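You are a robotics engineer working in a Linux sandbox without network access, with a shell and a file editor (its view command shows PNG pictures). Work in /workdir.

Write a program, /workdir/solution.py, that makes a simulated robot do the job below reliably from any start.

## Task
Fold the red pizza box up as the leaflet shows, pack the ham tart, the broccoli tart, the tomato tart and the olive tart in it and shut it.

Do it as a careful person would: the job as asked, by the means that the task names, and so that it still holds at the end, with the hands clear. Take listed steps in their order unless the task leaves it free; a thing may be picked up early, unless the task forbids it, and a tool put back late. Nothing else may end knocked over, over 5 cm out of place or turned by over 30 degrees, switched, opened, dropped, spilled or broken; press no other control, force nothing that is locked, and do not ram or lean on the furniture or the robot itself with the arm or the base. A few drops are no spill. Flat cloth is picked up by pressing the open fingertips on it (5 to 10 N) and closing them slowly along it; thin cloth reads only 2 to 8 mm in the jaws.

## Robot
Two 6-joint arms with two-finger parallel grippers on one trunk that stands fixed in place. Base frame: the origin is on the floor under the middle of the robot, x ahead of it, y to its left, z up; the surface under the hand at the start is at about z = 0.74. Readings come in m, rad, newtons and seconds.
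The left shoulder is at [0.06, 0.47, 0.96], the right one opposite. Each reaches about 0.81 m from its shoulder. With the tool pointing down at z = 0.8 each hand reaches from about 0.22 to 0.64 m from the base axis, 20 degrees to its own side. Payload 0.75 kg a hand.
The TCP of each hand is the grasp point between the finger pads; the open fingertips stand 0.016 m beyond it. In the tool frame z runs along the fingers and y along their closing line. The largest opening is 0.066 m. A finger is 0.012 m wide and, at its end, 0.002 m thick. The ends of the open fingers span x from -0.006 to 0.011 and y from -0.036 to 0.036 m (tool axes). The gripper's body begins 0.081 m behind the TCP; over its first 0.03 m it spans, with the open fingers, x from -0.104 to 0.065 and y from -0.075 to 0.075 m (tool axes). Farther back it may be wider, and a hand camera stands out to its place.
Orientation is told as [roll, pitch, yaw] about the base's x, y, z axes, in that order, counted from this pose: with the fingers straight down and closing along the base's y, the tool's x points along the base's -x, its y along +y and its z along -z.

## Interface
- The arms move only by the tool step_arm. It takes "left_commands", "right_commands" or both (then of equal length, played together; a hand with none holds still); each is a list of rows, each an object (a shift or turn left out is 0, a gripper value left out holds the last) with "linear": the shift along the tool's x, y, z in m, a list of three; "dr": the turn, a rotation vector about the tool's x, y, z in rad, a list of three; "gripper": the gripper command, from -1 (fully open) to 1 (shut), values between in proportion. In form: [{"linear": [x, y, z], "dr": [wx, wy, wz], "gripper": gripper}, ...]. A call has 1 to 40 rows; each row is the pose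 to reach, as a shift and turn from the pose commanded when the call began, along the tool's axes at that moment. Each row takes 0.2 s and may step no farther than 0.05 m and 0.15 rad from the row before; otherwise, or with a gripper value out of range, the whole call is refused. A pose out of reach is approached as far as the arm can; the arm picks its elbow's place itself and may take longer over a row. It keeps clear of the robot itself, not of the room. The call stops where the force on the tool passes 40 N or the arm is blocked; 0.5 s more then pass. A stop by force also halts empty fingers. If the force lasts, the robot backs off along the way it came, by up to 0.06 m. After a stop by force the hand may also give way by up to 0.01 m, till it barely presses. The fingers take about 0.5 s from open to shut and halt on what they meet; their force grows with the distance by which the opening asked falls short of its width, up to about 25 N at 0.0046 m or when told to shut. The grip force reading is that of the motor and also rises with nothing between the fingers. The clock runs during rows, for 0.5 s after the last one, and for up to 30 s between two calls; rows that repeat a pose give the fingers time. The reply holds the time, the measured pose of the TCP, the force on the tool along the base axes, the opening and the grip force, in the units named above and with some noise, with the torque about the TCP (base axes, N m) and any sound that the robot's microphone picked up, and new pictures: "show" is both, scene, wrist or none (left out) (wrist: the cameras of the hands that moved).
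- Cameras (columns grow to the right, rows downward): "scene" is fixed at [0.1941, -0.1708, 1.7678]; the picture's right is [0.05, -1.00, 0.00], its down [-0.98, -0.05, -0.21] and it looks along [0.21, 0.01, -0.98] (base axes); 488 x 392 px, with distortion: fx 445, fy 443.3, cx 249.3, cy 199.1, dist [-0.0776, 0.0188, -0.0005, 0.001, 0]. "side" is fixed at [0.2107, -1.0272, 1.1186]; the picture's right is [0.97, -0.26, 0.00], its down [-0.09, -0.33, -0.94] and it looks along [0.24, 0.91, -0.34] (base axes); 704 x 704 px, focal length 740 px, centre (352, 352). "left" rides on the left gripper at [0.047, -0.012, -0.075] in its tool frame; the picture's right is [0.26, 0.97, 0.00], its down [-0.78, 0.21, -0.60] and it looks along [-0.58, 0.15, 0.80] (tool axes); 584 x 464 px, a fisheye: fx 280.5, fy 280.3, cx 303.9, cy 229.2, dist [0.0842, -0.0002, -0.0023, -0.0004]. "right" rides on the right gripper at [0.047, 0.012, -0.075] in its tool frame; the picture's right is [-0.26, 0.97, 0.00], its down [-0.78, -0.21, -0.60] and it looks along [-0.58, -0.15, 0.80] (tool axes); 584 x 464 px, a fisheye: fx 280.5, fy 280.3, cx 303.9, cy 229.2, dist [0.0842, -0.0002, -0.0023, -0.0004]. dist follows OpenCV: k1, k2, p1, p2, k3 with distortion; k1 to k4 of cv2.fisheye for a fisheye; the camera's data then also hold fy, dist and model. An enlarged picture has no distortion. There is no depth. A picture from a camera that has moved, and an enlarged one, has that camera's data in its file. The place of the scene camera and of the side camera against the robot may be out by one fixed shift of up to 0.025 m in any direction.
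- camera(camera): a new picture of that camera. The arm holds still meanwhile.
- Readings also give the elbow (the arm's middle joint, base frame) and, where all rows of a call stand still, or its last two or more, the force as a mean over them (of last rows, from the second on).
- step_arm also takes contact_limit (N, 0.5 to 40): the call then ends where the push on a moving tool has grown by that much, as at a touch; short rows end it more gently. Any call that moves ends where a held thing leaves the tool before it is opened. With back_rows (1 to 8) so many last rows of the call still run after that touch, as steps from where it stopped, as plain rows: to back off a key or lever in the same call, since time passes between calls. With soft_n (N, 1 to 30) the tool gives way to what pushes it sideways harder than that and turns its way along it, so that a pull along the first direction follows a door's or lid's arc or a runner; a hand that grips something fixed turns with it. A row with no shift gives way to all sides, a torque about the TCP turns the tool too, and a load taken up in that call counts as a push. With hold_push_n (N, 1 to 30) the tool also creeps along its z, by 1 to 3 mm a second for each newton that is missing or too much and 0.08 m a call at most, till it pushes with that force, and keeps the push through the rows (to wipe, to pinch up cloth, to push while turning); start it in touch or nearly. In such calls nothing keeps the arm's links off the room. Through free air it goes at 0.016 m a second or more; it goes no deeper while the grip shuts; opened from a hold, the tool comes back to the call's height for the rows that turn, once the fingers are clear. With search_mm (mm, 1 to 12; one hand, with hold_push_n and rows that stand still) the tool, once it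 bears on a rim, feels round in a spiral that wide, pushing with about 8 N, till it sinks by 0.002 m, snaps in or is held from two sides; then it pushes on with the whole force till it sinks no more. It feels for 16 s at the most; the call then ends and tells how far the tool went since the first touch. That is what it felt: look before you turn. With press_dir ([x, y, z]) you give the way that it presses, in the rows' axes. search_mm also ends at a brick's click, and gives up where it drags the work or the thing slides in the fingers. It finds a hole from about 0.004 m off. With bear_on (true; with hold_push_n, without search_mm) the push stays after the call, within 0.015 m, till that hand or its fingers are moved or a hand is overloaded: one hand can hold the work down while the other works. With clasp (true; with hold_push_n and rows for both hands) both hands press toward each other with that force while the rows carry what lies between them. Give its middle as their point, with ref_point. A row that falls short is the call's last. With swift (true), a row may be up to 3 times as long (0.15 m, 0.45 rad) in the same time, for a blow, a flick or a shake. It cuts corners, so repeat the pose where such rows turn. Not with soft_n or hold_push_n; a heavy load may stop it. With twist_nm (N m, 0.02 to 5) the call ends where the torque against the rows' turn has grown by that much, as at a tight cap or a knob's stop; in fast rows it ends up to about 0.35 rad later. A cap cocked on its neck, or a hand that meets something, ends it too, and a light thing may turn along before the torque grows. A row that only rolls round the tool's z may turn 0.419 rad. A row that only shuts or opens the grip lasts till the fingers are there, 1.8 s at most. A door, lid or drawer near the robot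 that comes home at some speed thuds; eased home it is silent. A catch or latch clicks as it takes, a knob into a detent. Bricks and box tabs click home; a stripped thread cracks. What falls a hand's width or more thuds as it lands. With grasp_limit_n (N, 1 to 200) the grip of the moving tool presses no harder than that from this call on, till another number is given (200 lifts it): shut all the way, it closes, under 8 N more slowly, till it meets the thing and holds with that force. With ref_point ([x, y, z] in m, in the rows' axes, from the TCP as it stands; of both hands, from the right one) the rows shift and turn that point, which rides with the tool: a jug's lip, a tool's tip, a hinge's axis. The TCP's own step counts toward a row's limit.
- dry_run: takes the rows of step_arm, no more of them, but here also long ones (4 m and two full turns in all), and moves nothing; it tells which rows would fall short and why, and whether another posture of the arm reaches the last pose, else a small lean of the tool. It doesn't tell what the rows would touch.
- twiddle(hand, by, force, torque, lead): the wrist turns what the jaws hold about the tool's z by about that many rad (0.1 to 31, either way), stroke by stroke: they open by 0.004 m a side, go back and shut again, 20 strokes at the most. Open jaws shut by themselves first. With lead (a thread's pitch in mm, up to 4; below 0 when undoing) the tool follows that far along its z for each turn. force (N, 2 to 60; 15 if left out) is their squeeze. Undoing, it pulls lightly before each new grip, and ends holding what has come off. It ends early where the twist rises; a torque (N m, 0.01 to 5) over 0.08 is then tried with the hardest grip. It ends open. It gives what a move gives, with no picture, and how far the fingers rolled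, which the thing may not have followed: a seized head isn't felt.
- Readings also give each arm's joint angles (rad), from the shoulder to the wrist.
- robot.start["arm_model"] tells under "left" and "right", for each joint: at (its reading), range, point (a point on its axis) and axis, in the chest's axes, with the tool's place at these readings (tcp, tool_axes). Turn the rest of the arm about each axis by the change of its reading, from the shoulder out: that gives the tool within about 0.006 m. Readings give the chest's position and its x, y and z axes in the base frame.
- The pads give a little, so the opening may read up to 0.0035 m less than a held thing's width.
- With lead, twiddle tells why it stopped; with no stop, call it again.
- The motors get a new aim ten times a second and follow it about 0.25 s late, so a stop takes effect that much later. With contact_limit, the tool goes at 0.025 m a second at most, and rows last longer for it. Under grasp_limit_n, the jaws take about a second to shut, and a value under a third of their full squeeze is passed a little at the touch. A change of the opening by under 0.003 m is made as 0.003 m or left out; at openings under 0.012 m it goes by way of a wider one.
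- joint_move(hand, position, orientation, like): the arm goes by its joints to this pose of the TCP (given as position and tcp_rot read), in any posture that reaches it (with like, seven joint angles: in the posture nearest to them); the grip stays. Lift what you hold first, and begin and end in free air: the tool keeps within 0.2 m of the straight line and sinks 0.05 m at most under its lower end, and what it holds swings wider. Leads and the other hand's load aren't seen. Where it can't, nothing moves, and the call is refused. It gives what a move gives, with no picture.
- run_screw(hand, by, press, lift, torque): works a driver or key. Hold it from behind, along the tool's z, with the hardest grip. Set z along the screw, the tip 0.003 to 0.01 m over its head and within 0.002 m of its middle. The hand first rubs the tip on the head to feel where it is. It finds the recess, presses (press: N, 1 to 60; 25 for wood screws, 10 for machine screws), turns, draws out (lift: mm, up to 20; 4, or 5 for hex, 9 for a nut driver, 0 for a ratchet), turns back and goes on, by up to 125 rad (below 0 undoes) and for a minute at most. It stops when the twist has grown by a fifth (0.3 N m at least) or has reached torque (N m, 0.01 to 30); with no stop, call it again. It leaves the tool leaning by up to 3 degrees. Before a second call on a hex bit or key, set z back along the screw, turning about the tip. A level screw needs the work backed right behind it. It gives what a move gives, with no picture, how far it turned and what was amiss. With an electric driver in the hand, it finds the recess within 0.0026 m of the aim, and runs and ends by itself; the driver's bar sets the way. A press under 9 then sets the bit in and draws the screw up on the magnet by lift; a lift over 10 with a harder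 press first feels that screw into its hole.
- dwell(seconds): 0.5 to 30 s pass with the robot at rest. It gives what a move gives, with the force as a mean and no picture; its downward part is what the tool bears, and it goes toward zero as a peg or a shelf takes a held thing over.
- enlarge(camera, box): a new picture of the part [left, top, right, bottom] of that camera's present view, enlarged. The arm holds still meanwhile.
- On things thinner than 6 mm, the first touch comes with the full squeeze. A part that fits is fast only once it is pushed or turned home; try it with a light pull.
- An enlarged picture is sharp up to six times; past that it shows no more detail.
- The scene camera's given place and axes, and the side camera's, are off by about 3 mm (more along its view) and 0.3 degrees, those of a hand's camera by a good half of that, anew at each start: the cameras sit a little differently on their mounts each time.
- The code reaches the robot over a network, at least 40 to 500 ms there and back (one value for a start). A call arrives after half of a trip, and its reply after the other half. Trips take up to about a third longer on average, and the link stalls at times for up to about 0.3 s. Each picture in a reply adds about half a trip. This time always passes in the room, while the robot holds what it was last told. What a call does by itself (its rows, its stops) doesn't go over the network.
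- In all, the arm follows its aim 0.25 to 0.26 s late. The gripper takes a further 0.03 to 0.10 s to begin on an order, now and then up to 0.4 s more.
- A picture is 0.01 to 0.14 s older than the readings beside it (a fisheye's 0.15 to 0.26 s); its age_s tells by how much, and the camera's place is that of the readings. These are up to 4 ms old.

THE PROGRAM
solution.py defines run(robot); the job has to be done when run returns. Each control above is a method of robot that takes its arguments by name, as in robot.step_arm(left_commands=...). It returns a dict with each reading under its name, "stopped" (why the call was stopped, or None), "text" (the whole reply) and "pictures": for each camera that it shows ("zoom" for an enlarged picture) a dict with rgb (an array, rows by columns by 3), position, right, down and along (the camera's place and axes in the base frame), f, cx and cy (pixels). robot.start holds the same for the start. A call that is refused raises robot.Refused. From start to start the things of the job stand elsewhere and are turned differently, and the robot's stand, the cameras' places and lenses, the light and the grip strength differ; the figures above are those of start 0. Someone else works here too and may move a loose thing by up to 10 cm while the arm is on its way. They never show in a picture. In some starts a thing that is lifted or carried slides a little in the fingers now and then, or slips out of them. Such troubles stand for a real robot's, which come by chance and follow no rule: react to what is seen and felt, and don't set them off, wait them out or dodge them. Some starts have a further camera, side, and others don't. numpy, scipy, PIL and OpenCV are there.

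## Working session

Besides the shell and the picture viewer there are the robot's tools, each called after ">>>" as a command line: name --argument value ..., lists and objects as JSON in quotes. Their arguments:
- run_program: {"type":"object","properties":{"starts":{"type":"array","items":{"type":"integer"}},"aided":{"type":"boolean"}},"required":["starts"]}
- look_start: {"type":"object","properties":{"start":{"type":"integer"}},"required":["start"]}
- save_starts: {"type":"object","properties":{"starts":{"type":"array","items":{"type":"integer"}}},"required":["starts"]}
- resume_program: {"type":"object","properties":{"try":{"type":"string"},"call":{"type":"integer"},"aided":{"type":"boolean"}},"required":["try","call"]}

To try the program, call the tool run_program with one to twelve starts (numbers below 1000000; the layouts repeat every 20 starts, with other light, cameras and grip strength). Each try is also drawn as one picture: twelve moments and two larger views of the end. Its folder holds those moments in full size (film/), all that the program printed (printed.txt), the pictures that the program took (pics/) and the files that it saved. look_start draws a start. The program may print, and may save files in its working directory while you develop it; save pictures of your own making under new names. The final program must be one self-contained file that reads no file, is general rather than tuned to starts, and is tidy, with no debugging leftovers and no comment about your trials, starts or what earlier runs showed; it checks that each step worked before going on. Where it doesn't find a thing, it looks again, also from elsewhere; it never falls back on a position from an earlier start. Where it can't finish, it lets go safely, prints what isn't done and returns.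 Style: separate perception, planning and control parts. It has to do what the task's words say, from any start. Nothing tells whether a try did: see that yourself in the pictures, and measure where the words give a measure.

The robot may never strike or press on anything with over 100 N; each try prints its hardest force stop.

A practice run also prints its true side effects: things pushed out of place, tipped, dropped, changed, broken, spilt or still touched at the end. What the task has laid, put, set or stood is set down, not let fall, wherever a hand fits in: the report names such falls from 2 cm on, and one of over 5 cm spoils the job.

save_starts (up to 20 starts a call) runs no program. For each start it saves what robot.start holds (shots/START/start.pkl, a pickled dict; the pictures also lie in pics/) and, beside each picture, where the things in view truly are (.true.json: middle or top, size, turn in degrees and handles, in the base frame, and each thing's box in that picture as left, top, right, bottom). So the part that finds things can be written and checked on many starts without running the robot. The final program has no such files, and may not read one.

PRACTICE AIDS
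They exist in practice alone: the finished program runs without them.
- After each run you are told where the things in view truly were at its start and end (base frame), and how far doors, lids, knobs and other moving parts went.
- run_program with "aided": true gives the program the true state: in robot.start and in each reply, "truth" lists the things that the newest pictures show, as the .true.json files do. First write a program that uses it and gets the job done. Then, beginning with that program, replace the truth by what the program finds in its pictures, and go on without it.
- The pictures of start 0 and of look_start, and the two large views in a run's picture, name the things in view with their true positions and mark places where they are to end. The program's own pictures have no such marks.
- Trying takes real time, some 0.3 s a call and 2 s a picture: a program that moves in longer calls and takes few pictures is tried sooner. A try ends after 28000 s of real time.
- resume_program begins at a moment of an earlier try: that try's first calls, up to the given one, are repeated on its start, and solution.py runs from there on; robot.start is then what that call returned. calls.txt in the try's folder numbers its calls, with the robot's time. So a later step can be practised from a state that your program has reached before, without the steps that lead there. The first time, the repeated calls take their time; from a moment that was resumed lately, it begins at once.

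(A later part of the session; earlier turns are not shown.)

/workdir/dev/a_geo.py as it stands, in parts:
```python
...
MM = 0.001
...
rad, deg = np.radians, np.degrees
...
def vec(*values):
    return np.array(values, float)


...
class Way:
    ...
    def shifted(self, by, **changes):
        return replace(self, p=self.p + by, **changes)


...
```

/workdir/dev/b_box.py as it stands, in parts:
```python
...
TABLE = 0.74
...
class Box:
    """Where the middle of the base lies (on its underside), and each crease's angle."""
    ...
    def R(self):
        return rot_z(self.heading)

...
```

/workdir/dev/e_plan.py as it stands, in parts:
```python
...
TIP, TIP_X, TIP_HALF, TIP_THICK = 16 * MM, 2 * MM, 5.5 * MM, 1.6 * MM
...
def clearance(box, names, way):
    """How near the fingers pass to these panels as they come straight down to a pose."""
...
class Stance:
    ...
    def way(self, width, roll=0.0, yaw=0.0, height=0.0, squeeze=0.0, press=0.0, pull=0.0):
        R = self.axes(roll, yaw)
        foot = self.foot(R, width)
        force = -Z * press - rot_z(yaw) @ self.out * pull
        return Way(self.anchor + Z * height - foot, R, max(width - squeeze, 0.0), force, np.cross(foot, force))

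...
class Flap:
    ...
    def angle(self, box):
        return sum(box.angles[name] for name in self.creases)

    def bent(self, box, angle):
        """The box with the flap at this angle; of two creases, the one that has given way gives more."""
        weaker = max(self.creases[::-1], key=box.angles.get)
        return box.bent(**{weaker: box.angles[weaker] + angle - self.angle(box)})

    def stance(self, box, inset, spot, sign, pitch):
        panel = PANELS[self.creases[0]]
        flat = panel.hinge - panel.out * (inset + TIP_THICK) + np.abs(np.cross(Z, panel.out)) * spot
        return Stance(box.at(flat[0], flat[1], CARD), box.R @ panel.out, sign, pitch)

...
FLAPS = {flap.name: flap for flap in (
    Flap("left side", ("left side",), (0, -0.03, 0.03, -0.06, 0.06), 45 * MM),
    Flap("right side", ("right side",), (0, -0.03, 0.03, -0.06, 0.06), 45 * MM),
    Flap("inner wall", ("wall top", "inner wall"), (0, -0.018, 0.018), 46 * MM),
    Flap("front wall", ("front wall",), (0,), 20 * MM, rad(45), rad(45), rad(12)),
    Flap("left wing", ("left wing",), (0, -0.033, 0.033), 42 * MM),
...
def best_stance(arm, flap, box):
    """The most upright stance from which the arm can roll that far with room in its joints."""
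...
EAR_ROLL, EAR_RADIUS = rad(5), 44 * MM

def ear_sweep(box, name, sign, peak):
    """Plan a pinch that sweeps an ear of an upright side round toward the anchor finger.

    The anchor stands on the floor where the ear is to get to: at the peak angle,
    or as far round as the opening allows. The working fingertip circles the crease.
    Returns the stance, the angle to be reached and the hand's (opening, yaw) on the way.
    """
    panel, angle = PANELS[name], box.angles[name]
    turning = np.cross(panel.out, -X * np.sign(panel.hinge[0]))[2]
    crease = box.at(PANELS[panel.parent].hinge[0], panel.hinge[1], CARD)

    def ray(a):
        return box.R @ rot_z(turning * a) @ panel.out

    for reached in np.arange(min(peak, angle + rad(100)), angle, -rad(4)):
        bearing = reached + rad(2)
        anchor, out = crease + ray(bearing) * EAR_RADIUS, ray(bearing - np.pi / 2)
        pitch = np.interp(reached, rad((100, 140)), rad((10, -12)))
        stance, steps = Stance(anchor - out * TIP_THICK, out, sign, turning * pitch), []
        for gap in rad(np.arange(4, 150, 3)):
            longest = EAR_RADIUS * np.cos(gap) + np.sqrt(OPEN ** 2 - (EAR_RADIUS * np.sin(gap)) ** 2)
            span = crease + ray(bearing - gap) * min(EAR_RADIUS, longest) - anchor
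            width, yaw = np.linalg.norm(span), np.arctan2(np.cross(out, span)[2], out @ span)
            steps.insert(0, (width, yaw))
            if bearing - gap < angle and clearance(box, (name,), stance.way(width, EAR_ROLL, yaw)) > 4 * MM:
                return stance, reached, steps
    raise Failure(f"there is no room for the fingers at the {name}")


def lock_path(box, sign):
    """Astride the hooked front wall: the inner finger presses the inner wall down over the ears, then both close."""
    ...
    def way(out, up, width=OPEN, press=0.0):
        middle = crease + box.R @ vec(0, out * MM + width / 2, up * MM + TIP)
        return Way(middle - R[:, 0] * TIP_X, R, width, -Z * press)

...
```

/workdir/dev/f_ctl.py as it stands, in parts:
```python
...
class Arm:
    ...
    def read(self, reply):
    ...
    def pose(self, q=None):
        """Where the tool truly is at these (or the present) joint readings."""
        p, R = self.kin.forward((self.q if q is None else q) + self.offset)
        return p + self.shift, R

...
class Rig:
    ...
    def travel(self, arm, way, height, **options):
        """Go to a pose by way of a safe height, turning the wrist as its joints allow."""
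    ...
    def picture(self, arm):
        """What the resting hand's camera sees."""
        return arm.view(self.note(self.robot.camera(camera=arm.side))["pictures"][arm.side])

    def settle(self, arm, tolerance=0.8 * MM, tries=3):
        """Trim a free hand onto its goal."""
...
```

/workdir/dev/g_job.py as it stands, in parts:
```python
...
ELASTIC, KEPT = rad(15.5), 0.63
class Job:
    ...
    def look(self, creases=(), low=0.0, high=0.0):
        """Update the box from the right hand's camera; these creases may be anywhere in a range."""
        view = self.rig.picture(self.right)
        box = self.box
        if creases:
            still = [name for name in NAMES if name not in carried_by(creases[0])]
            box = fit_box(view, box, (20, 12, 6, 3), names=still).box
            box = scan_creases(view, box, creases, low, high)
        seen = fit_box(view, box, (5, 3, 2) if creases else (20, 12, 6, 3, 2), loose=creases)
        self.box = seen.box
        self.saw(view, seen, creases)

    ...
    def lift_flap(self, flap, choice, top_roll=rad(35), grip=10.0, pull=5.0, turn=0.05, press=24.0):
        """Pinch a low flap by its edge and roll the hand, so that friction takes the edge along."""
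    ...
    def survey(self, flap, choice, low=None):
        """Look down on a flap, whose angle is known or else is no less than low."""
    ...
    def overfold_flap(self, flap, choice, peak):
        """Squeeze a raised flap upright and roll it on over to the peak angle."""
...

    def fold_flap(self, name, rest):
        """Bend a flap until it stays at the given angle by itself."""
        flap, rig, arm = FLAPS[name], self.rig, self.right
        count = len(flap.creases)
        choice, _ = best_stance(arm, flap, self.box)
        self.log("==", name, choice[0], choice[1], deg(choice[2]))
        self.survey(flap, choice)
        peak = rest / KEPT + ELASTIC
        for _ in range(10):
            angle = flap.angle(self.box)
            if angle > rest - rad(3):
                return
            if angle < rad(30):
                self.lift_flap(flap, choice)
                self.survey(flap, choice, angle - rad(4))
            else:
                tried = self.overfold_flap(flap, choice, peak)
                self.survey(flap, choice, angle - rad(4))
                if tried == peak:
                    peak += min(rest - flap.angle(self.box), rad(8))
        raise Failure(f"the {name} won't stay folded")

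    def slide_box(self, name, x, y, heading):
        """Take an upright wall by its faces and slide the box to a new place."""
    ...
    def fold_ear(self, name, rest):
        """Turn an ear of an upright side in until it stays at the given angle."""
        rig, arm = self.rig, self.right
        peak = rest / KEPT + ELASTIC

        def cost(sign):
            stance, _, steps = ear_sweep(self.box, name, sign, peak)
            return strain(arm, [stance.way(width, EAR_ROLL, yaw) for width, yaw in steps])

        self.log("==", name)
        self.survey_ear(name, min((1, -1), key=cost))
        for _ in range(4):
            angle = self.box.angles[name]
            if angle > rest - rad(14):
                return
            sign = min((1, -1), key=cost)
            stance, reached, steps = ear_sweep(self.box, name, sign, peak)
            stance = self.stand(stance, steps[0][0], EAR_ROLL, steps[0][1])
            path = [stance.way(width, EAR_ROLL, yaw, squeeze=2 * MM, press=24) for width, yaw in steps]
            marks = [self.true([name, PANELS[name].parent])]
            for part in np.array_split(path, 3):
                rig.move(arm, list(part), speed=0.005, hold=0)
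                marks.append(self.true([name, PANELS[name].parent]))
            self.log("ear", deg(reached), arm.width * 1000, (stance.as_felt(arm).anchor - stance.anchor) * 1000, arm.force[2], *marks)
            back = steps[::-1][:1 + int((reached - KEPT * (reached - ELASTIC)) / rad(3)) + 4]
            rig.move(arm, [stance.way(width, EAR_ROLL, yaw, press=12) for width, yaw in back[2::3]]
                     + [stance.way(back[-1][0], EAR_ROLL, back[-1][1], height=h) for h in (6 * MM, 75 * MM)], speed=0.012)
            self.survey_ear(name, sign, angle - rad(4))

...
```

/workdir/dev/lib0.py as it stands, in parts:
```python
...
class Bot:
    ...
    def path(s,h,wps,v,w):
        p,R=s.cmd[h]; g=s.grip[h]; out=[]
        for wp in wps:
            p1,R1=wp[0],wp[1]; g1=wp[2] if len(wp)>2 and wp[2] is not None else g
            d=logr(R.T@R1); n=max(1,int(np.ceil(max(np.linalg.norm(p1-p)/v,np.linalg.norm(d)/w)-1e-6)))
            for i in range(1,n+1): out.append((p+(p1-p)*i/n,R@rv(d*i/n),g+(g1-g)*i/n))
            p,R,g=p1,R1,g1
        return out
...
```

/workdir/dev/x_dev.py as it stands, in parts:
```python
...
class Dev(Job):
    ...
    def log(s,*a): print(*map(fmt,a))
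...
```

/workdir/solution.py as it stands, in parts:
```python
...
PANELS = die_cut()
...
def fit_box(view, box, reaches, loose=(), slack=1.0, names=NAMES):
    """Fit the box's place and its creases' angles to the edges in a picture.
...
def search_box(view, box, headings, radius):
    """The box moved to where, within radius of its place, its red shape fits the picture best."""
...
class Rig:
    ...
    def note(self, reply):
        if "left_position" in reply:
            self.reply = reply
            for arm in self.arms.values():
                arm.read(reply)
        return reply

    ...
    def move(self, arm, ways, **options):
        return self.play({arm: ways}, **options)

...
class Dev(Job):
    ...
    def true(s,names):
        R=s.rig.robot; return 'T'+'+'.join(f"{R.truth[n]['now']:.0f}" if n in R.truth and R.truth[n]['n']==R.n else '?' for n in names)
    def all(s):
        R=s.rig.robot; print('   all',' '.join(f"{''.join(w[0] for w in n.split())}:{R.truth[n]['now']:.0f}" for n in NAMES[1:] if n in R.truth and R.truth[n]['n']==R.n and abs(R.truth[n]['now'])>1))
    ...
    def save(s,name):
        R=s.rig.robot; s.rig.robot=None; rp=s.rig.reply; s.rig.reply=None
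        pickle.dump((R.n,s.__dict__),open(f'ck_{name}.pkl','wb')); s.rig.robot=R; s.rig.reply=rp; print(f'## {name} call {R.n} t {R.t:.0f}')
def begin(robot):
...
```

View /workdir/tmp/a.png

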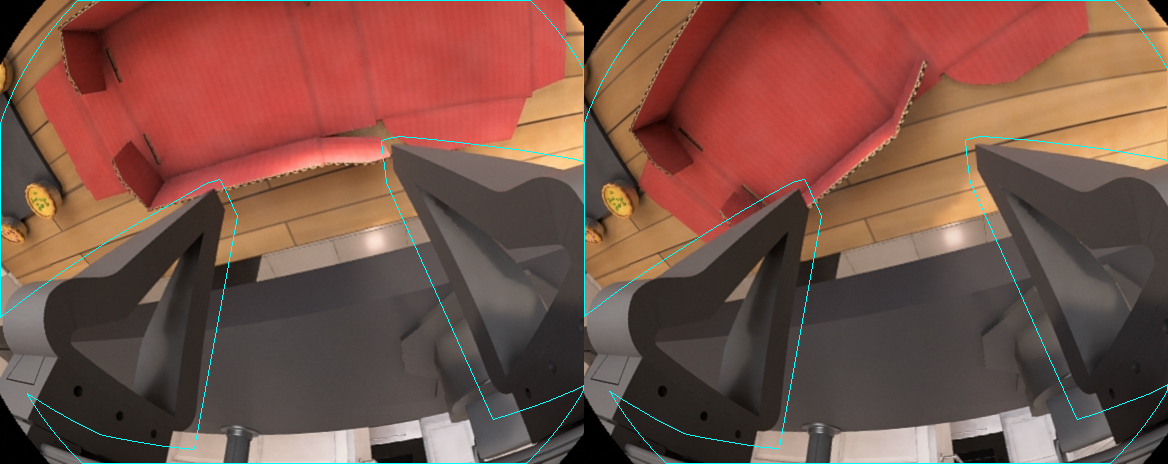

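```bash
cd /workdir && python3 - <<'E'
p='dev/e_plan.py'; s=open(p).read()
s=s.replace("def ear_sweep(box, name, sign, peak):","def ear_sweep(box, name, sign, peak, room=8 * MM):")
s=s.replace("if bearing - gap < angle and clearance(box, (name,), stance.way(width, EAR_ROLL, yaw)) > 4 * MM:","if bearing - gap < angle and clearance(box, near, stance.way(width, EAR_ROLL, yaw)) > room:")
s=s.replace("    def ray(a):","    near = (name,)\n\n    def ray(a):")
open(p,'w').write(s)
E
cat > tmp/t.py <<'E'
exec(open('/workdir/tmp/L.py').read())
b0=Box(vec(.4,-.23,TABLE),0.)
for a in (-24,-13,30,40,50):
  for room in (4,7,10):
    b=b0.bent(**{'right side':rad(87),'left side':rad(87),'right back ear':rad(a),'left back ear':rad(83)})
    st,reached,steps=ear_sweep(b,'right back ear',1,rad(142),room*MM)
    w=st.way(steps[0][0],EAR_ROLL,steps[0][1])
    tip=w.p+w.R@vec(TIP_X,w.width/2,TIP)
    print(a,room,'reach %.0f w %.0f yaw %.0f'%(deg(reached),steps[0][0]*1000,deg(steps[0][1])),[float(round(clearance(b,(n,),w)*1000,1)) for n in ('right back ear','right side','left back ear')],(st.anchor-b.p)[:2]*1000,(tip-b.p)*1000)
E
python3 tmp/t.py
```

```text
-24 4 reach 76 w 66 yaw -66 [4.6, 23.2, 38.9] [-43.1 -95.9] [-109.  -110.1    9.8]
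-24 7 reach 76 w 66 yaw -71 [8.1, 21.7, 39.3] [-43.1 -95.9] [-109.9 -104.4    9.8]
-24 10 reach 76 w 66 yaw -75 [10.8, 20.5, 37.5] [-43.1 -95.9] [-110.4  -99.5    9.8]
-13 4 reach 87 w 66 yaw -66 [4.3, 23.4, 37.8] [-42.5 -87.5] [-104.4 -113.9    9.8]
-13 7 reach 87 w 66 yaw -71 [7.9, 21.8, 37.5] [-42.5 -87.5] [-106.4 -108.6    9.8]
-13 10 reach 87 w 66 yaw -75 [10.6, 20.5, 37.6] [-42.5 -87.5] [-107.8 -103.8    9.8]
30 4 reach 130 w 66 yaw -74 [5.0, 23.9, 58.1] [-54.9 -57.7] [ -90.1 -115.     9.5]
30 7 reach 130 w 66 yaw -76 [7.0, 22.6, 56.0] [-54.9 -57.7] [ -92.8 -113.3    9.5]
30 10 reach 126 w 66 yaw -76 [10.3, 22.2, 53.2] [-52.8 -60. ] [ -94.5 -112.8    9.3]
40 4 reach 140 w 66 yaw -75 [4.7, 19.0, 66.6] [-60.7 -52.6] [ -86.9 -114.7   10. ]
40 7 reach 140 w 66 yaw -79 [7.6, 19.0, 63.3] [-60.7 -52.6] [ -90.9 -112.8   10. ]
40 10 reach 136 w 66 yaw -79 [10.8, 21.5, 59.2] [-58.2 -54.5] [ -92.6 -112.4    9.8]
50 4 reach 142 w 66 yaw -68 [4.7, 17.7, 72.8] [-61.9 -51.8] [ -77.7 -117.2   10. ]
50 7 reach 142 w 66 yaw -71 [7.4, 17.7, 71.4] [-61.9 -51.8] [ -81.3 -116.3   10. ]
50 10 reach 142 w 66 yaw -75 [10.5, 17.7, 69.7] [-61.9 -51.8] [ -86.  -114.7   10. ]
```

```bash
cd /workdir && python3 - <<'E'
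p='dev/e_plan.py'; s=open(p).read()
s=s.replace("room=8 * MM","room=10 * MM").replace("    near = (name,)\n\n","").replace("clearance(box, near,","clearance(box, (name,),")
open(p,'w').write(s)
p='dev/g_job.py'; s=open(p).read()
s=s.replace('''        peak = rest / KEPT + ELASTIC

        def cost(sign):''','''        peak = rad(142)

        def cost(sign):''')
s=s.replace("if angle > rest - rad(14):","if angle > rest - rad(10):")
s=s.replace('''            for part in np.array_split(path, 3):
                rig.move(arm, list(part), speed=0.005, hold=0)
                marks.append(self.true([name, PANELS[name].parent]))
''','''            rig.move(arm, path[::2] + path[-1:], speed=0.006, turn=0.12, hold=0)
            marks.append(self.true([name, PANELS[name].parent]))
            if reached > rad(130):
                rig.note(rig.robot.dwell(seconds=15))
                marks.append(self.true([name, PANELS[name].parent]))
''')
s=s.replace('''            box = fit_box(view, box, (20, 12, 6, 3), names=still).box
''','''            seen = fit_box(view, box, (20, 12, 6, 3), names=still)
            if seen.share < 0.5:
                guess = search_box(view, box, box.heading + rad(np.arange(-45, 46, 3)), 0.1)
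                seen = fit_box(view, guess, (20, 12, 6, 3), names=still)
            box = seen.box
''')
open(p,'w').write(s)
E
cat > dev/e14.py <<'E'
def run(robot):
    j=begin(robot)
    for n in ('left front','right front','left back','right back'):
        j.fold_ear(n+' ear',rad(86)); j.all()
    j.save('ears')
E
./mk e14.py runs/040_start0/ck_rs.pkl; grep -n "def run" -A25 runs/038_start0/solution.py | grep -v STATE | cut -c1-220; grep -n "def run" -A25 runs/037_start0/solution.py | grep -v STATE| cut -c1-220;  grep -n "def run" -A25 runs/036_start0/solution.py | grep -v STATE| cut -c1-220
```

```text
1199:def run(robot):
1200-    j=begin(robot); j.cheat=1; rig,arm=j.rig,j.right
1201-    f=FLAPS['front wall']; c=(0,1,0.)
1202-    j.dwell=30; j.overfold_flap(f,c,rad(95)); j.survey(f,c,0.)
1203-    N=['front wall','wall top','inner wall']
1204-    j.box=j.box.bent(**{n:rad(rig.robot.truth[n]['now']) for n in N}); j.log(j.true(N)); j.save('fw')
1205-    path=lock_path(j.box,1)
1206-    rig.travel(arm,path[0],TABLE+.12); rig.move(arm,[path[1]],speed=.01); rig.settle(arm)
1207-    for w in path[2:]:
1208-        rig.move(arm,[w],speed=.003,hold=2); rig.picture(arm)
1209-        j.log((arm.pose()[0]-w.p)*1000,arm.width*1000,arm.grip_force,arm.force,j.true(N+['left side','left front ear']))
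1210-    for k in (3,6):
1211-        rig.move(arm,[replace(w.shifted(-Z*k*MM),force=-Z*15)],speed=.002,hold=2); rig.picture(arm)
1212-        j.log((arm.pose()[0]-w.p)*1000,arm.width*1000,arm.grip_force,arm.force,j.true(N+['left side','left front ear']))
1213-    rig.move(arm,[replace(w,width=.03),replace(w,width=.05).shifted(Z*.08)]); rig.picture(arm); j.log(j.true(N+['left side','left front ear']))
1181:def run(robot):
1182-    j=begin(robot); j.cheat=1; j.dwell=0
1183-    f=FLAPS['inner wall']; c,_=best_stance(j.right,f,j.box)
1184-    for d in (0,20):
1185-        j.dwell=d; j.overfold_flap(f,c,rad(175)); j.survey(f,c,0.)
1186-    j.box=j.box.bent(**{n:rad(j.rig.robot.truth[n]['now']) for n in f.creases})
1187-    j.slide_box('left side',.40,j.limit[1]-.19,0.); j.save('iw')
1188-    f=FLAPS['front wall']; c,k=best_stance(j.right,f,j.box); print(c,k); j.survey(f,c)
1189-    for i in range(4):
1190-        if f.angle(j.box)>rad(30): break
1191-        j.lift_flap(f,c); j.survey(f,c,0.); j.log(j.true(['wall top','inner wall']))
1192-    j.save('fl')
1193-    if f.angle(j.box)>rad(25):
1194-        j.dwell=30; j.overfold_flap(f,c,rad(95)); j.survey(f,c,0.); j.save('fw')
1181:def run(robot):
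1182-    j=begin(robot); j.cheat=1; j.dwell=0; j.right.adrift=True
1183-    for n in ('left front ear','right back ear'):
1184-        j.fold_ear(n,rad(87))
1185-    j.save('ears')
1186-    f=FLAPS['inner wall']; c,_=best_stance(j.right,f,j.box,rad(35)); print(c)
1187-    j.survey(f,c)
1188-    for i in range(5):
1189-        if f.angle(j.box)>rad(30): break
1190-        j.lift_flap(f,c,rad(35)); j.survey(f,c,0.)
1191-    j.save('il')
1192-    for d in (0,0,25):
1193-        j.dwell=d; j.overfold_flap(f,c,rad(175),rad(35)); j.survey(f,c,0.)
```

>>> resume_program --try "040_start0" --call 150 --aided true

```text
start 0: the program ran to its end; ended at 664 s after 86 calls; force stops 1, the hardest at 40 N; side effects: none; picture: runs/041_start0/film.png
truly, at the start (base frame, m): red pizza box middle [0.376, -0.22, 0.741], turned -171.0 degrees; ham tart middle [0.365, 0.156, 0.758], turned 80.0 degrees; red pizza box inside top [0.376, -0.221, 0.743], turned -171.0 degrees; broccoli tart middle [0.377, 0.021, 0.759], turned 151.0 degrees; tomato tart middle [0.457, 0.164, 0.759], turned 106.0 degrees; olive tart middle [0.536, -0.019, 0.756], turned -139.0 degrees; red pizza box front wall middle [0.358, -0.103, 0.741], turned to -0.0 degrees (shut 90.0, open 0.0); red pizza box wall top middle [0.354, -0.073, 0.741], turned to -0.0 degrees (shut 90.0, open 0.0); red pizza box right front ear middle [0.247, -0.121, 0.741], turned to -0.0 degrees (shut 90.0, open 0.0); red pizza box inner wall middle [0.349, -0.044, 0.741], turned to -0.0 degrees (shut 90.0, open 0.0); red pizza box right side middle [0.264, -0.237, 0.741], turned to 0.0 degrees (shut 90.0, open 0.0); serving slate middle [0.46, 0.085, 0.744], turned -90.0 degrees; red pizza box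 left front ear middle [0.47, -0.087, 0.741], turned to -0.0 degrees (shut 90.0, open 0.0); red pizza box left side middle [0.488, -0.203, 0.741], turned to 0.0 degrees (shut 90.0, open 0.0); red pizza box back wall middle [0.394, -0.337, 0.741], turned to -0.0 degrees (shut 90.0, open 0.0); red pizza box right back ear middle [0.282, -0.353, 0.741], turned to 0.0 degrees (shut 90.0, open 0.0)
truly, at the end (base frame, m): red pizza box middle [0.403, -0.234, 0.742], turned 178.0 degrees; ham tart middle [0.365, 0.156, 0.758], turned 80.0 degrees; red pizza box inside top [0.403, -0.236, 0.743], turned 178.0 degrees; broccoli tart middle [0.377, 0.021, 0.759], turned 151.0 degrees; tomato tart middle [0.457, 0.164, 0.759], turned 106.0 degrees; olive tart middle [0.543, -0.015, 0.756], turned -144.0 degrees; red pizza box right back ear middle [0.341, -0.324, 0.77], turned to 82.6 degrees (shut 90.0, open 0.0); red pizza box right side middle [0.315, -0.231, 0.768], turned to 86.5 degrees (shut 90.0, open 0.0); red pizza box left back ear middle [0.459, -0.328, 0.77], turned to 81.3 degrees (shut 90.0, open 0.0); red pizza box back wall middle [0.399, -0.352, 0.742], turned to -0.0 degrees (shut 90.0, open 0.0); red pizza box left side middle [0.491, -0.237, 0.768], turned to 85.7 degrees (shut 90.0, open 0.0); red pizza box lid middle [0.395, -0.465, 0.741], turned to 0.0 degrees (shut 90.0, open 0.0); red pizza box right lid wing middle [0.292, -0.465, 0.742], turned to 0.1 degrees (shut 90.0, open 0.0); red pizza box right front ear middle [0.346, -0.138, 0.77], turned to 79.6 degrees (shut 90.0, open 0.0); red pizza box left front ear middle [0.465, -0.142, 0.77], turned to 78.7 degrees (shut 90.0, open 0.0); serving slate middle [0.46, 0.085, 0.744], turned -90.0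 degrees
truly, parts that move: red pizza box front wall turns from 90 (shut) to 0 (open) degrees: -0 at the start, -0 to 0.2 on the way, 0 at the end; red pizza box wall top turns from 90 (shut) to 0 (open) degrees: -0 at the start, -0 to -0 on the way, 0 at the end; red pizza box right front ear turns from 90 (shut) to 0 (open) degrees: -0 at the start, -27.8 to 134.4 on the way, 79.6 at the end; red pizza box inner wall turns from 90 (shut) to 0 (open) degrees: -0 at the start, -0 to -0 on the way, 0 at the end; red pizza box right side turns from 90 (shut) to 0 (open) degrees: 0 at the start, 0 to 148.2 on the way, 86.5 at the end; red pizza box left front ear turns from 90 (shut) to 0 (open) degrees: -0 at the start, -47 to 133.2 on the way, 78.7 at the end; red pizza box left side turns from 90 (shut) to 0 (open) degrees: 0 at the start, 0 to 151.4 on the way, 85.7 at the end; red pizza box back wall turns from 90 (shut) to 0 (open) degrees: -0 at the start, -0 to 0.1 on the way, -0 at the end
== left front ear
  saw#152 n167 0.93 [ 401.1 -229.6] z-0.1 h-0.5  
ear 76.3 2.6 [ 3.6 -0.4 -0.1] 10.9 T-24+89 T79+92
  saw#161 n169 0.91 [ 401.1 -234. ] z0.1 h-1.0 -28 T39
   CHEAT lfe:-28>39
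ear 134.8 2.2 [1.4 2.4 0.9] 11.4 T39+91 T133+89 T133+89
  saw#173 n187 0.75 [ 403.8 -239.1] z1.0 h-0.6 98 T79
   CHEAT lfe:98>79
   all ls:87 lfe:79 lbe:-24 rs:88 rfe:-13
== right front ear
  saw#175 n254 0.91 [ 404.  -239.3] z0.6 h-0.7  
ear 85.9 3.2 [ 0.8  1.1 -0.6] 10.8 T-13+88 T88+92
  saw#185 n261 0.95 [ 405.8 -243.4] z0.2 h-1.3 -18 T44
   CHEAT rfe:-18>44
ear 138.0 2.2 [1.9 4.9 0. ] 10.0 T44+89 T134+88 T134+88
  saw#195 n239 0.92 [ 405.1 -249.2] z0.5 h-1.3 81 T80
   all ls:87 lfe:79 rs:87 rfe:80 rbe:-14
== left back ear
  saw#197 n221 0.85 [ 404.3 -249.3] z1.1 h-1.1  
ear 75.5 2.4 [4.9 1.5 0.2] 10.6 T-24+87 T74+91
  saw#205 n195 0.76 [ 400.7 -244.6] z1.1 h-0.4 38 T37
ear 137.6 2.0 [ 2.3 -2.5  1.1] 13.5 T37+90 T137+88 T137+88
  saw#214 n207 0.80 [ 403.6 -239.6] z1.0 h-1.6 83 T82
   all ls:86 lfe:79 lbe:82 rs:87 rfe:80 rbe:-13
== right back ear
  saw#216 n207 0.73 [ 404.4 -239.1] z0.9 h-1.7  
ear 87.0 2.2 [ 0.4 -3.  -0.5] 24.3 T-13+87 T86+89
  saw#225 n216 0.72 [ 406.7 -234.6] z0.7 h-1.7 44 T43
ear 142.0 2.2 [ 4.1 -2.2 -0.2] 15.5 T43+89 T138+87 T138+87
  saw#236 n215 0.76 [ 406.9 -230.7] z1.2 h-1.5 40 T83
   CHEAT rbe:40>83
   all ls:86 lfe:79 lbe:81 rs:86 rfe:80 rbe:83
## ears call 236 t 663
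```

```bash
cd /workdir
python3 - <<'E'
p='dev/g_job.py'; s=open(p).read()
s=s.replace('''    def fold_flap(self, name, rest):''','''    def fold_flap(self, name, rest, peak):''').replace('''        peak = rest / KEPT + ELASTIC
        for _ in range(10):''','''        for _ in range(10):''')
open(p,'w').write(s)
E
cat > dev/e14.py <<'E'
def run(robot):
    j=begin(robot); rig,arm=j.rig,j.right
    N=['front wall','wall top','inner wall']
    def sync(): j.box=j.box.bent(**{n:rad(rig.robot.truth[n]['now']) for n in N})
    j.fold_flap('inner wall',rad(90),rad(175)); sync(); j.all()
    j.slide_box('left side',.40,j.limit[1]-.19,0.); j.save('iw')
    f=FLAPS['front wall']; c,k=best_stance(j.right,f,j.box); j.survey(f,c)
    for i in range(5):
        if f.angle(j.box)>rad(30): break
        j.lift_flap(f,c); j.survey(f,c,0.); sync(); j.all()
    j.save('fl')
    j.parts=5; j.also=('wall top','inner wall','left front ear','left side')
    j.overfold_flap(f,c,rad(95)); j.survey(f,c,0.); sync(); j.all(); j.save('fw')
    path=lock_path(j.box,1)
    rig.travel(arm,path[0],TABLE+.12); rig.move(arm,[path[1]],speed=.01); rig.settle(arm)
    for w in path[2:]:
        rig.move(arm,[w],speed=.003,hold=2); rig.picture(arm)
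        j.log((arm.pose()[0]-w.p)*1000,arm.width*1000,arm.grip_force,arm.force,j.true(N+['left side','left front ear']))
    for k in (3,6):
        rig.move(arm,[replace(w.shifted(-Z*k*MM),force=-Z*15)],speed=.002,hold=2); rig.picture(arm)
        j.log((arm.pose()[0]-w.p)*1000,arm.width*1000,arm.grip_force,arm.force,j.true(N+['left side','left front ear']))
    rig.move(arm,[replace(w,width=.03),replace(w,width=.05).shifted(Z*.08)]); rig.picture(arm); j.log(j.true(N+['left side','left front ear']))
E
./mk e14.py runs/041_start0/ck_ears.pkl
```

```text
(no output)
```

>>> resume_program --try "041_start0" --call 236 --aided true

```text
start 0: the program ran to its end; ended at 1060 s after 176 calls; force stops 2, the hardest at 48 N; side effects: none; picture: runs/042_start0/film.png
truly, at the start (base frame, m): red pizza box middle [0.376, -0.22, 0.741], turned -171.0 degrees; ham tart middle [0.365, 0.156, 0.758], turned 80.0 degrees; red pizza box inside top [0.376, -0.221, 0.743], turned -171.0 degrees; broccoli tart middle [0.377, 0.021, 0.759], turned 151.0 degrees; tomato tart middle [0.457, 0.164, 0.759], turned 106.0 degrees; olive tart middle [0.536, -0.019, 0.756], turned -139.0 degrees; red pizza box front wall middle [0.358, -0.103, 0.741], turned to -0.0 degrees (shut 90.0, open 0.0); red pizza box wall top middle [0.354, -0.073, 0.741], turned to -0.0 degrees (shut 90.0, open 0.0); red pizza box right front ear middle [0.247, -0.121, 0.741], turned to -0.0 degrees (shut 90.0, open 0.0); red pizza box inner wall middle [0.349, -0.044, 0.741], turned to -0.0 degrees (shut 90.0, open 0.0); red pizza box right side middle [0.264, -0.237, 0.741], turned to 0.0 degrees (shut 90.0, open 0.0); serving slate middle [0.46, 0.085, 0.744], turned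 -90.0 degrees; red pizza box left front ear middle [0.47, -0.087, 0.741], turned to -0.0 degrees (shut 90.0, open 0.0); red pizza box left side middle [0.488, -0.203, 0.741], turned to 0.0 degrees (shut 90.0, open 0.0); red pizza box back wall middle [0.394, -0.337, 0.741], turned to -0.0 degrees (shut 90.0, open 0.0); red pizza box right back ear middle [0.282, -0.353, 0.741], turned to 0.0 degrees (shut 90.0, open 0.0)
truly, at the end (base frame, m): red pizza box middle [0.41, -0.341, 0.742], turned -180.0 degrees; ham tart middle [0.365, 0.156, 0.758], turned 80.0 degrees; red pizza box inside top [0.41, -0.342, 0.743], turned -180.0 degrees; broccoli tart middle [0.377, 0.021, 0.759], turned 151.0 degrees; tomato tart middle [0.457, 0.164, 0.759], turned 106.0 degrees; olive tart middle [0.543, -0.015, 0.756], turned -144.0 degrees; red pizza box inner wall middle [0.409, -0.219, 0.795], turned to 93.1 degrees (shut 90.0, open 0.0); red pizza box wall top middle [0.409, -0.203, 0.774], turned to 6.6 degrees (shut 90.0, open 0.0); red pizza box front wall middle [0.409, -0.227, 0.757], turned to 35.3 degrees (shut 90.0, open 0.0); red pizza box right front ear middle [0.351, -0.249, 0.769], turned to 83.3 degrees (shut 90.0, open 0.0); red pizza box left front ear middle [0.467, -0.25, 0.768], turned to 85.4 degrees (shut 90.0, open 0.0); red pizza box left side middle [0.496, -0.34, 0.768], turned to 89.7 degrees (shut 90.0, open 0.0); red pizza box right side middle [0.322, -0.341, 0.768], turned to 88.2 degrees (shut 90.0, open 0.0); serving slate middle [0.46, 0.085, 0.744], turned -90.0 degrees; red pizza box right back ear middle [0.352, -0.433, 0.769], turned to 81.5 degrees (shut 90.0, open 0.0); red pizza box left back ear middle [0.468, -0.433, 0.768],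 turned to 80.4 degrees (shut 90.0, open 0.0)
truly, parts that move: red pizza box front wall turns from 90 (shut) to 0 (open) degrees: -0 at the start, -0.1 to 87.9 on the way, 35.3 at the end; red pizza box wall top turns from 90 (shut) to 0 (open) degrees: -0 at the start, -0 to 18.4 on the way, 6.6 at the end; red pizza box right front ear turns from 90 (shut) to 0 (open) degrees: -0 at the start, -13.3 to 134.4 on the way, 83.3 at the end; red pizza box inner wall turns from 90 (shut) to 0 (open) degrees: -0 at the start, -0 to 154.1 on the way, 93.1 at the end; red pizza box right side turns from 90 (shut) to 0 (open) degrees: 0 at the start, 0 to 92 on the way, 88.2 at the end; red pizza box left front ear turns from 90 (shut) to 0 (open) degrees: -0 at the start, -23.7 to 133.2 on the way, 85.4 at the end; red pizza box left side turns from 90 (shut) to 0 (open) degrees: 0 at the start, 0 to 92 on the way, 89.7 at the end; red pizza box back wall turns from 90 (shut) to 0 (open) degrees: -0 at the start, -0.6 to -0 on the way, -0.2 at the end
0 42.4 T18+72
  saw#304 n221 0.72 [ 412.3 -251.7] z0.3 h-0.4 10+30 T7+34
   CHEAT iw:30>34
over 22.9 125.0 w 22.5 22.6 0.1 a 0.9 -0.1 F 14.8 T17+100 [ 408. -262.]
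  saw#314 n231 0.73 [ 413.8 -264.5] z-0.1 h-0.4 10+48 T7+51
over 32.8 175.0 w 5.4 14.0 24.8 a 2.1 0.7 F 17.8 T7+152 [ 410. -271.]
dwelt T5+154
  saw#325 n207 0.67 [ 415.1 -271.3] z-0.5 h-0.7 48+47 T7+92
   CHEAT wt:48>7 iw:47>92
   all wt:7 iw:92 ls:86 lfe:79 lbe:81 rs:86 rfe:80 rbe:82
held 1.8 24.6
## iw call 332 t 889
  saw#334 n184 0.75 [ 402.8 -213.5] z-0.5 h0.3  
lift w 65.5 62.0 57.2 T36
  saw#343 n204 0.72 [ 403.9 -219.2] z0.1 h0.4 11 T12
   all fw:12 wt:7 iw:93 ls:86 lfe:79 lbe:81 rs:86 rfe:80 rbe:82
lift w 62.6 61.2 54.4 T49
  saw#354 n206 0.73 [ 404.6 -224.7] z0.4 h1.0 19 T19
   all fw:19 wt:7 iw:93 ls:84 lfe:79 lbe:81 rs:84 rfe:80 rbe:82
lift w 62.3 62.2 53.4 T60
  saw#365 n208 0.75 [ 406.9 -231.8] z0.7 h0.4 26 T26
   all fw:26 wt:7 iw:93 ls:82 lfe:79 lbe:81 rs:82 rfe:80 rbe:82
lift w 62.1 56.2 44.8 T84
  saw#374 n167 0.74 [ 408.1 -235.5] z0.7 h0.2 41 T42
   all fw:42 wt:7 iw:93 ls:82 lfe:79 lbe:81 rs:82 rfe:80 rbe:82
## fl call 374 t 977
over 20.0 95.0 w 57.2 57.2 0.1 a 2.6 0.1 F 14.5 T51+7+93+80+82 [ 405. -239.]
over 20.0 95.0 w 55.1 56.4 0.0 a 2.6 -0.0 F 9.4 T65+7+93+84+82 [ 405. -239.]
over 20.0 95.0 w 53.1 52.2 0.1 a 2.8 -0.1 F 10.8 T78+7+93+87+82 [ 405. -239.]
over 20.0 95.0 w 50.8 49.8 0.0 a 1.1 0.3 F 12.0 T88+7+93+89+82 [ 406. -241.]
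over 20.0 95.0 w 45.4 43.8 0.3 a 0.1 0.7 F 11.0 T81+7+92+88+82 [ 407. -258.]
dwelt T82
  saw#389 n157 0.74 [ 411.5 -255.4] z0.3 h0.2 44 T45
   all fw:45 wt:7 iw:92 ls:82 lfe:79 lbe:80 rs:81 rfe:80 rbe:82
## fw call 389 t 1024
[-0.8  4.   8.8] 66.0 0.1 [5.  9.1 6.7] T62+7+104+82+98
[ 0.9  5.4 10.6] 66.0 0.1 [-1.   1.9 16.7] T66+8+111+91+97
[ 1.3  7.1 21.5] 66.0 0.2 [-3.6  2.6 33.7] T66+8+111+91+97
   !! 401 ['stopped in row 5 (right hand): the force on the tool passed its limit at 48 N (the readings are from after the stop); the commanded pose is now the measured one']
[ 5.4 10.5 31.3] 47.2 3.5 [-0.2 -0.2 -1.4] T64+8+111+91+89
   !! 403 ['stopped in row 15 (right hand): the force on the tool passed its limit at 45 N (the readings are from after the stop); the commanded pose is now the measured one']
[ 5.5 15.7 35.4] 30.4 0.0 [-1.6 -2.9 -0.5] T65+9+110+91+88
[ 5.4 20.3 37.3] 0.0 19.1 [-4.7  6.9 29. ] T66+10+109+91+89
[ 5.6 21.5 36.9] 0.0 19.8 [-6.3  6.1 34.4] T65+10+109+91+88
[ 5.8 23.7 35.9] 0.0 19.4 [-8.1  5.2 34.8] T62+11+109+91+88
T35+7+93+90+85
```

```bash
cd /workdir
cat runs/038_start0/printed.txt | cut -c1-200; head -14 runs/042_start0/printed.txt; cat dev/pin0.py | head -40
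```

```text
over 14.7 95.0 40.5 38.8 0.1 1.6 16.1 T92
dwelt T92
  saw#460 n145 0.70 [ 405.3 -237.8] z0.3 h1.7 47 T52
T52+4+81
## fw call 460 t 1108
[ 0.   3.9 13.1] 66.0 0.5 [ 2.5  7.3 11.2] T64+4+102+78+94
[ 0.3  3.3 19.3] 66.0 0.5 [-5.6 -1.9 23.9] T70+4+102+80+105
[ 1.2  3.  18.3] 66.0 1.1 [-5.3 -2.8 29.5] T73+5+114+92+102
   !! 472 ['stopped in row 5 (right hand): the force on the tool passed its limit at 47 N (the readings are from after the stop); the commanded pose is now the measured one']
[ 5.6  6.2 27.6] 54.0 0.1 [-4.2 -2.7 -0.7] T75+5+113+88+88
[ 7.4  7.7 29. ] 26.8 24.8 [ 0.8  1.1 31.2] T81+5+120+90+89
[ 7.7  6.2 28.1] 26.0 24.7 [-14.  -11.8  24.5] T83+3+124+90+89
[ 7.7  4.9 26.1] 24.6 21.4 [-6.2 -6.3 32.7] T85+1+129+90+89
[ 7.5  4.5 14.5] 15.0 25.0 [-5.1 -4.5 21.4] T90+24+135+90+90
T52+10+94+84+82
== inner wall 0 1 0.0
  saw#238 n215 0.71 [ 406.8 -230.1] z0.5 h-1.3  
lift w 63.6 63.2 56.4 T18+22
  saw#249 n217 0.71 [ 408.  -233.2] z0.6 h-1.0 1+6 T3+5
lift w 63.0 59.6 52.2 T18+28
  saw#260 n216 0.71 [ 410.2 -242.1] z0.7 h-0.2 2+7 T3+8
lift w 62.9 62.8 54.8 T18+36
  saw#271 n218 0.70 [ 410.6 -245. ] z0.7 h-0.2 5+10 T4+12
lift w 62.7 62.0 53.6 T17+45
  saw#282 n217 0.71 [ 411.2 -247.3] z0.9 h-0.3 8+14 T5+18
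   CHEAT iw:14>18
lift w 62.3 62.4 51.2 T16+54
  saw#293 n221 0.71 [ 411.8 -250.3] z0.7 h-0.2 7+21 T5+24
lift w 62.2 56.0 42.4 T18+72
CREASE={ # name: (point on crease u,v), outward normal, flap length
 'left side':((86.5,0),(1,0),53.2),'right side':((-86.5,0),(-1,0),53.2),
 'left back ear':((110,-88.3),(0,-1),60),'right back ear':((-110,-88.3),(0,-1),60),
 'left front ear':((110,88.3),(0,1),60),'right front ear':((-110,88.3),(0,1),60),
 'left lid wing':((82,-245),(1,0),44.5),'right lid wing':((-82,-245),(-1,0),44.5),
 'lid flap':((0,-317.5),(0,-1),44),'inner wall':((0,144.7),(0,1),57.9)}
class Pinch:
    def __init__(s,b,H,name,at=None,flip=None):
        s.b=b; s.H=H; s.name=name; c,Rb=boxpose(b); P,n,s.L=CREASE[name]
        if at is not None: P=at
        s.o=c+Rb@A(*P,0)/1000; s.n=Rb@A(*n,0); s.t=np.cross(s.n,[0,0,1]); s.F=np.stack([s.t,s.n,A(0,0,1)],1)
        best=None
        for sg in (1,-1):
            s.sg=sg; p,R,_=s.pose(-8,5,20,60); q=ik(H.h,p,R)
            if q is not None and (best is None or abs(q[5])<best[0]): best=(abs(q[5]),sg)
        s.sg=best[1] if flip is None else flip
    def pose(s,d,z,roll,w,wc=None):
        # finger 1 tip at n=d, height z; roll>0 lifts finger 2
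        y=s.n*np.cos(D(roll))+A(0,0,1)*np.sin(D(roll)); zt=s.n*np.sin(D(roll))-A(0,0,1)*np.cos(D(roll))
        R=np.stack([np.cross(y*s.sg,zt),y*s.sg,zt],1)
        return (s.o+s.n*d/1000+A(0,0,z/1000)-R@A(.002,-s.sg*w/2000,.016),R,(w if wc is None else wc)/1000)
    def rep(s,tag,pic=False):
        b=s.b; h=s.H.h
        if pic: b.zoom('side',s.o+A(0,0,.025),0.08)
        p,R=true_pose(b,h); w=b.r[h+'_width']; T=[s.F.T@(p+R@A(.002,k*s.sg*w/2,.016)-s.o)*1000 for k in (-1,1)]
        F=s.F.T@b.r[h+'_contact_force']; c,Rb=boxpose(b); P=CREASE[s.name][0]
        sl=(c+Rb@A(*P,0)/1000-s.o)@s.n*1000
        print(f"{tag:8s} f1 {T[0][1]:.1f},{T[0][2]:.1f} f2 {T[1][1]:.1f},{T[1][2]:.1f} w{w*1000:.1f} g{b.r[h+'_grip_force']:.0f} F{F[1]:.0f},{F[2]:.0f} sl{sl:.0f} z{b.truth['red pizza box']['centre'][2]*1000-741:.0f} |",b.angles())
    def ang(s,n=None): return s.b.truth[n or s.name]['now']
def look(b):
    b.zoom('side',boxpose(b)[0]+A(0,-.1,0),0.3)
```

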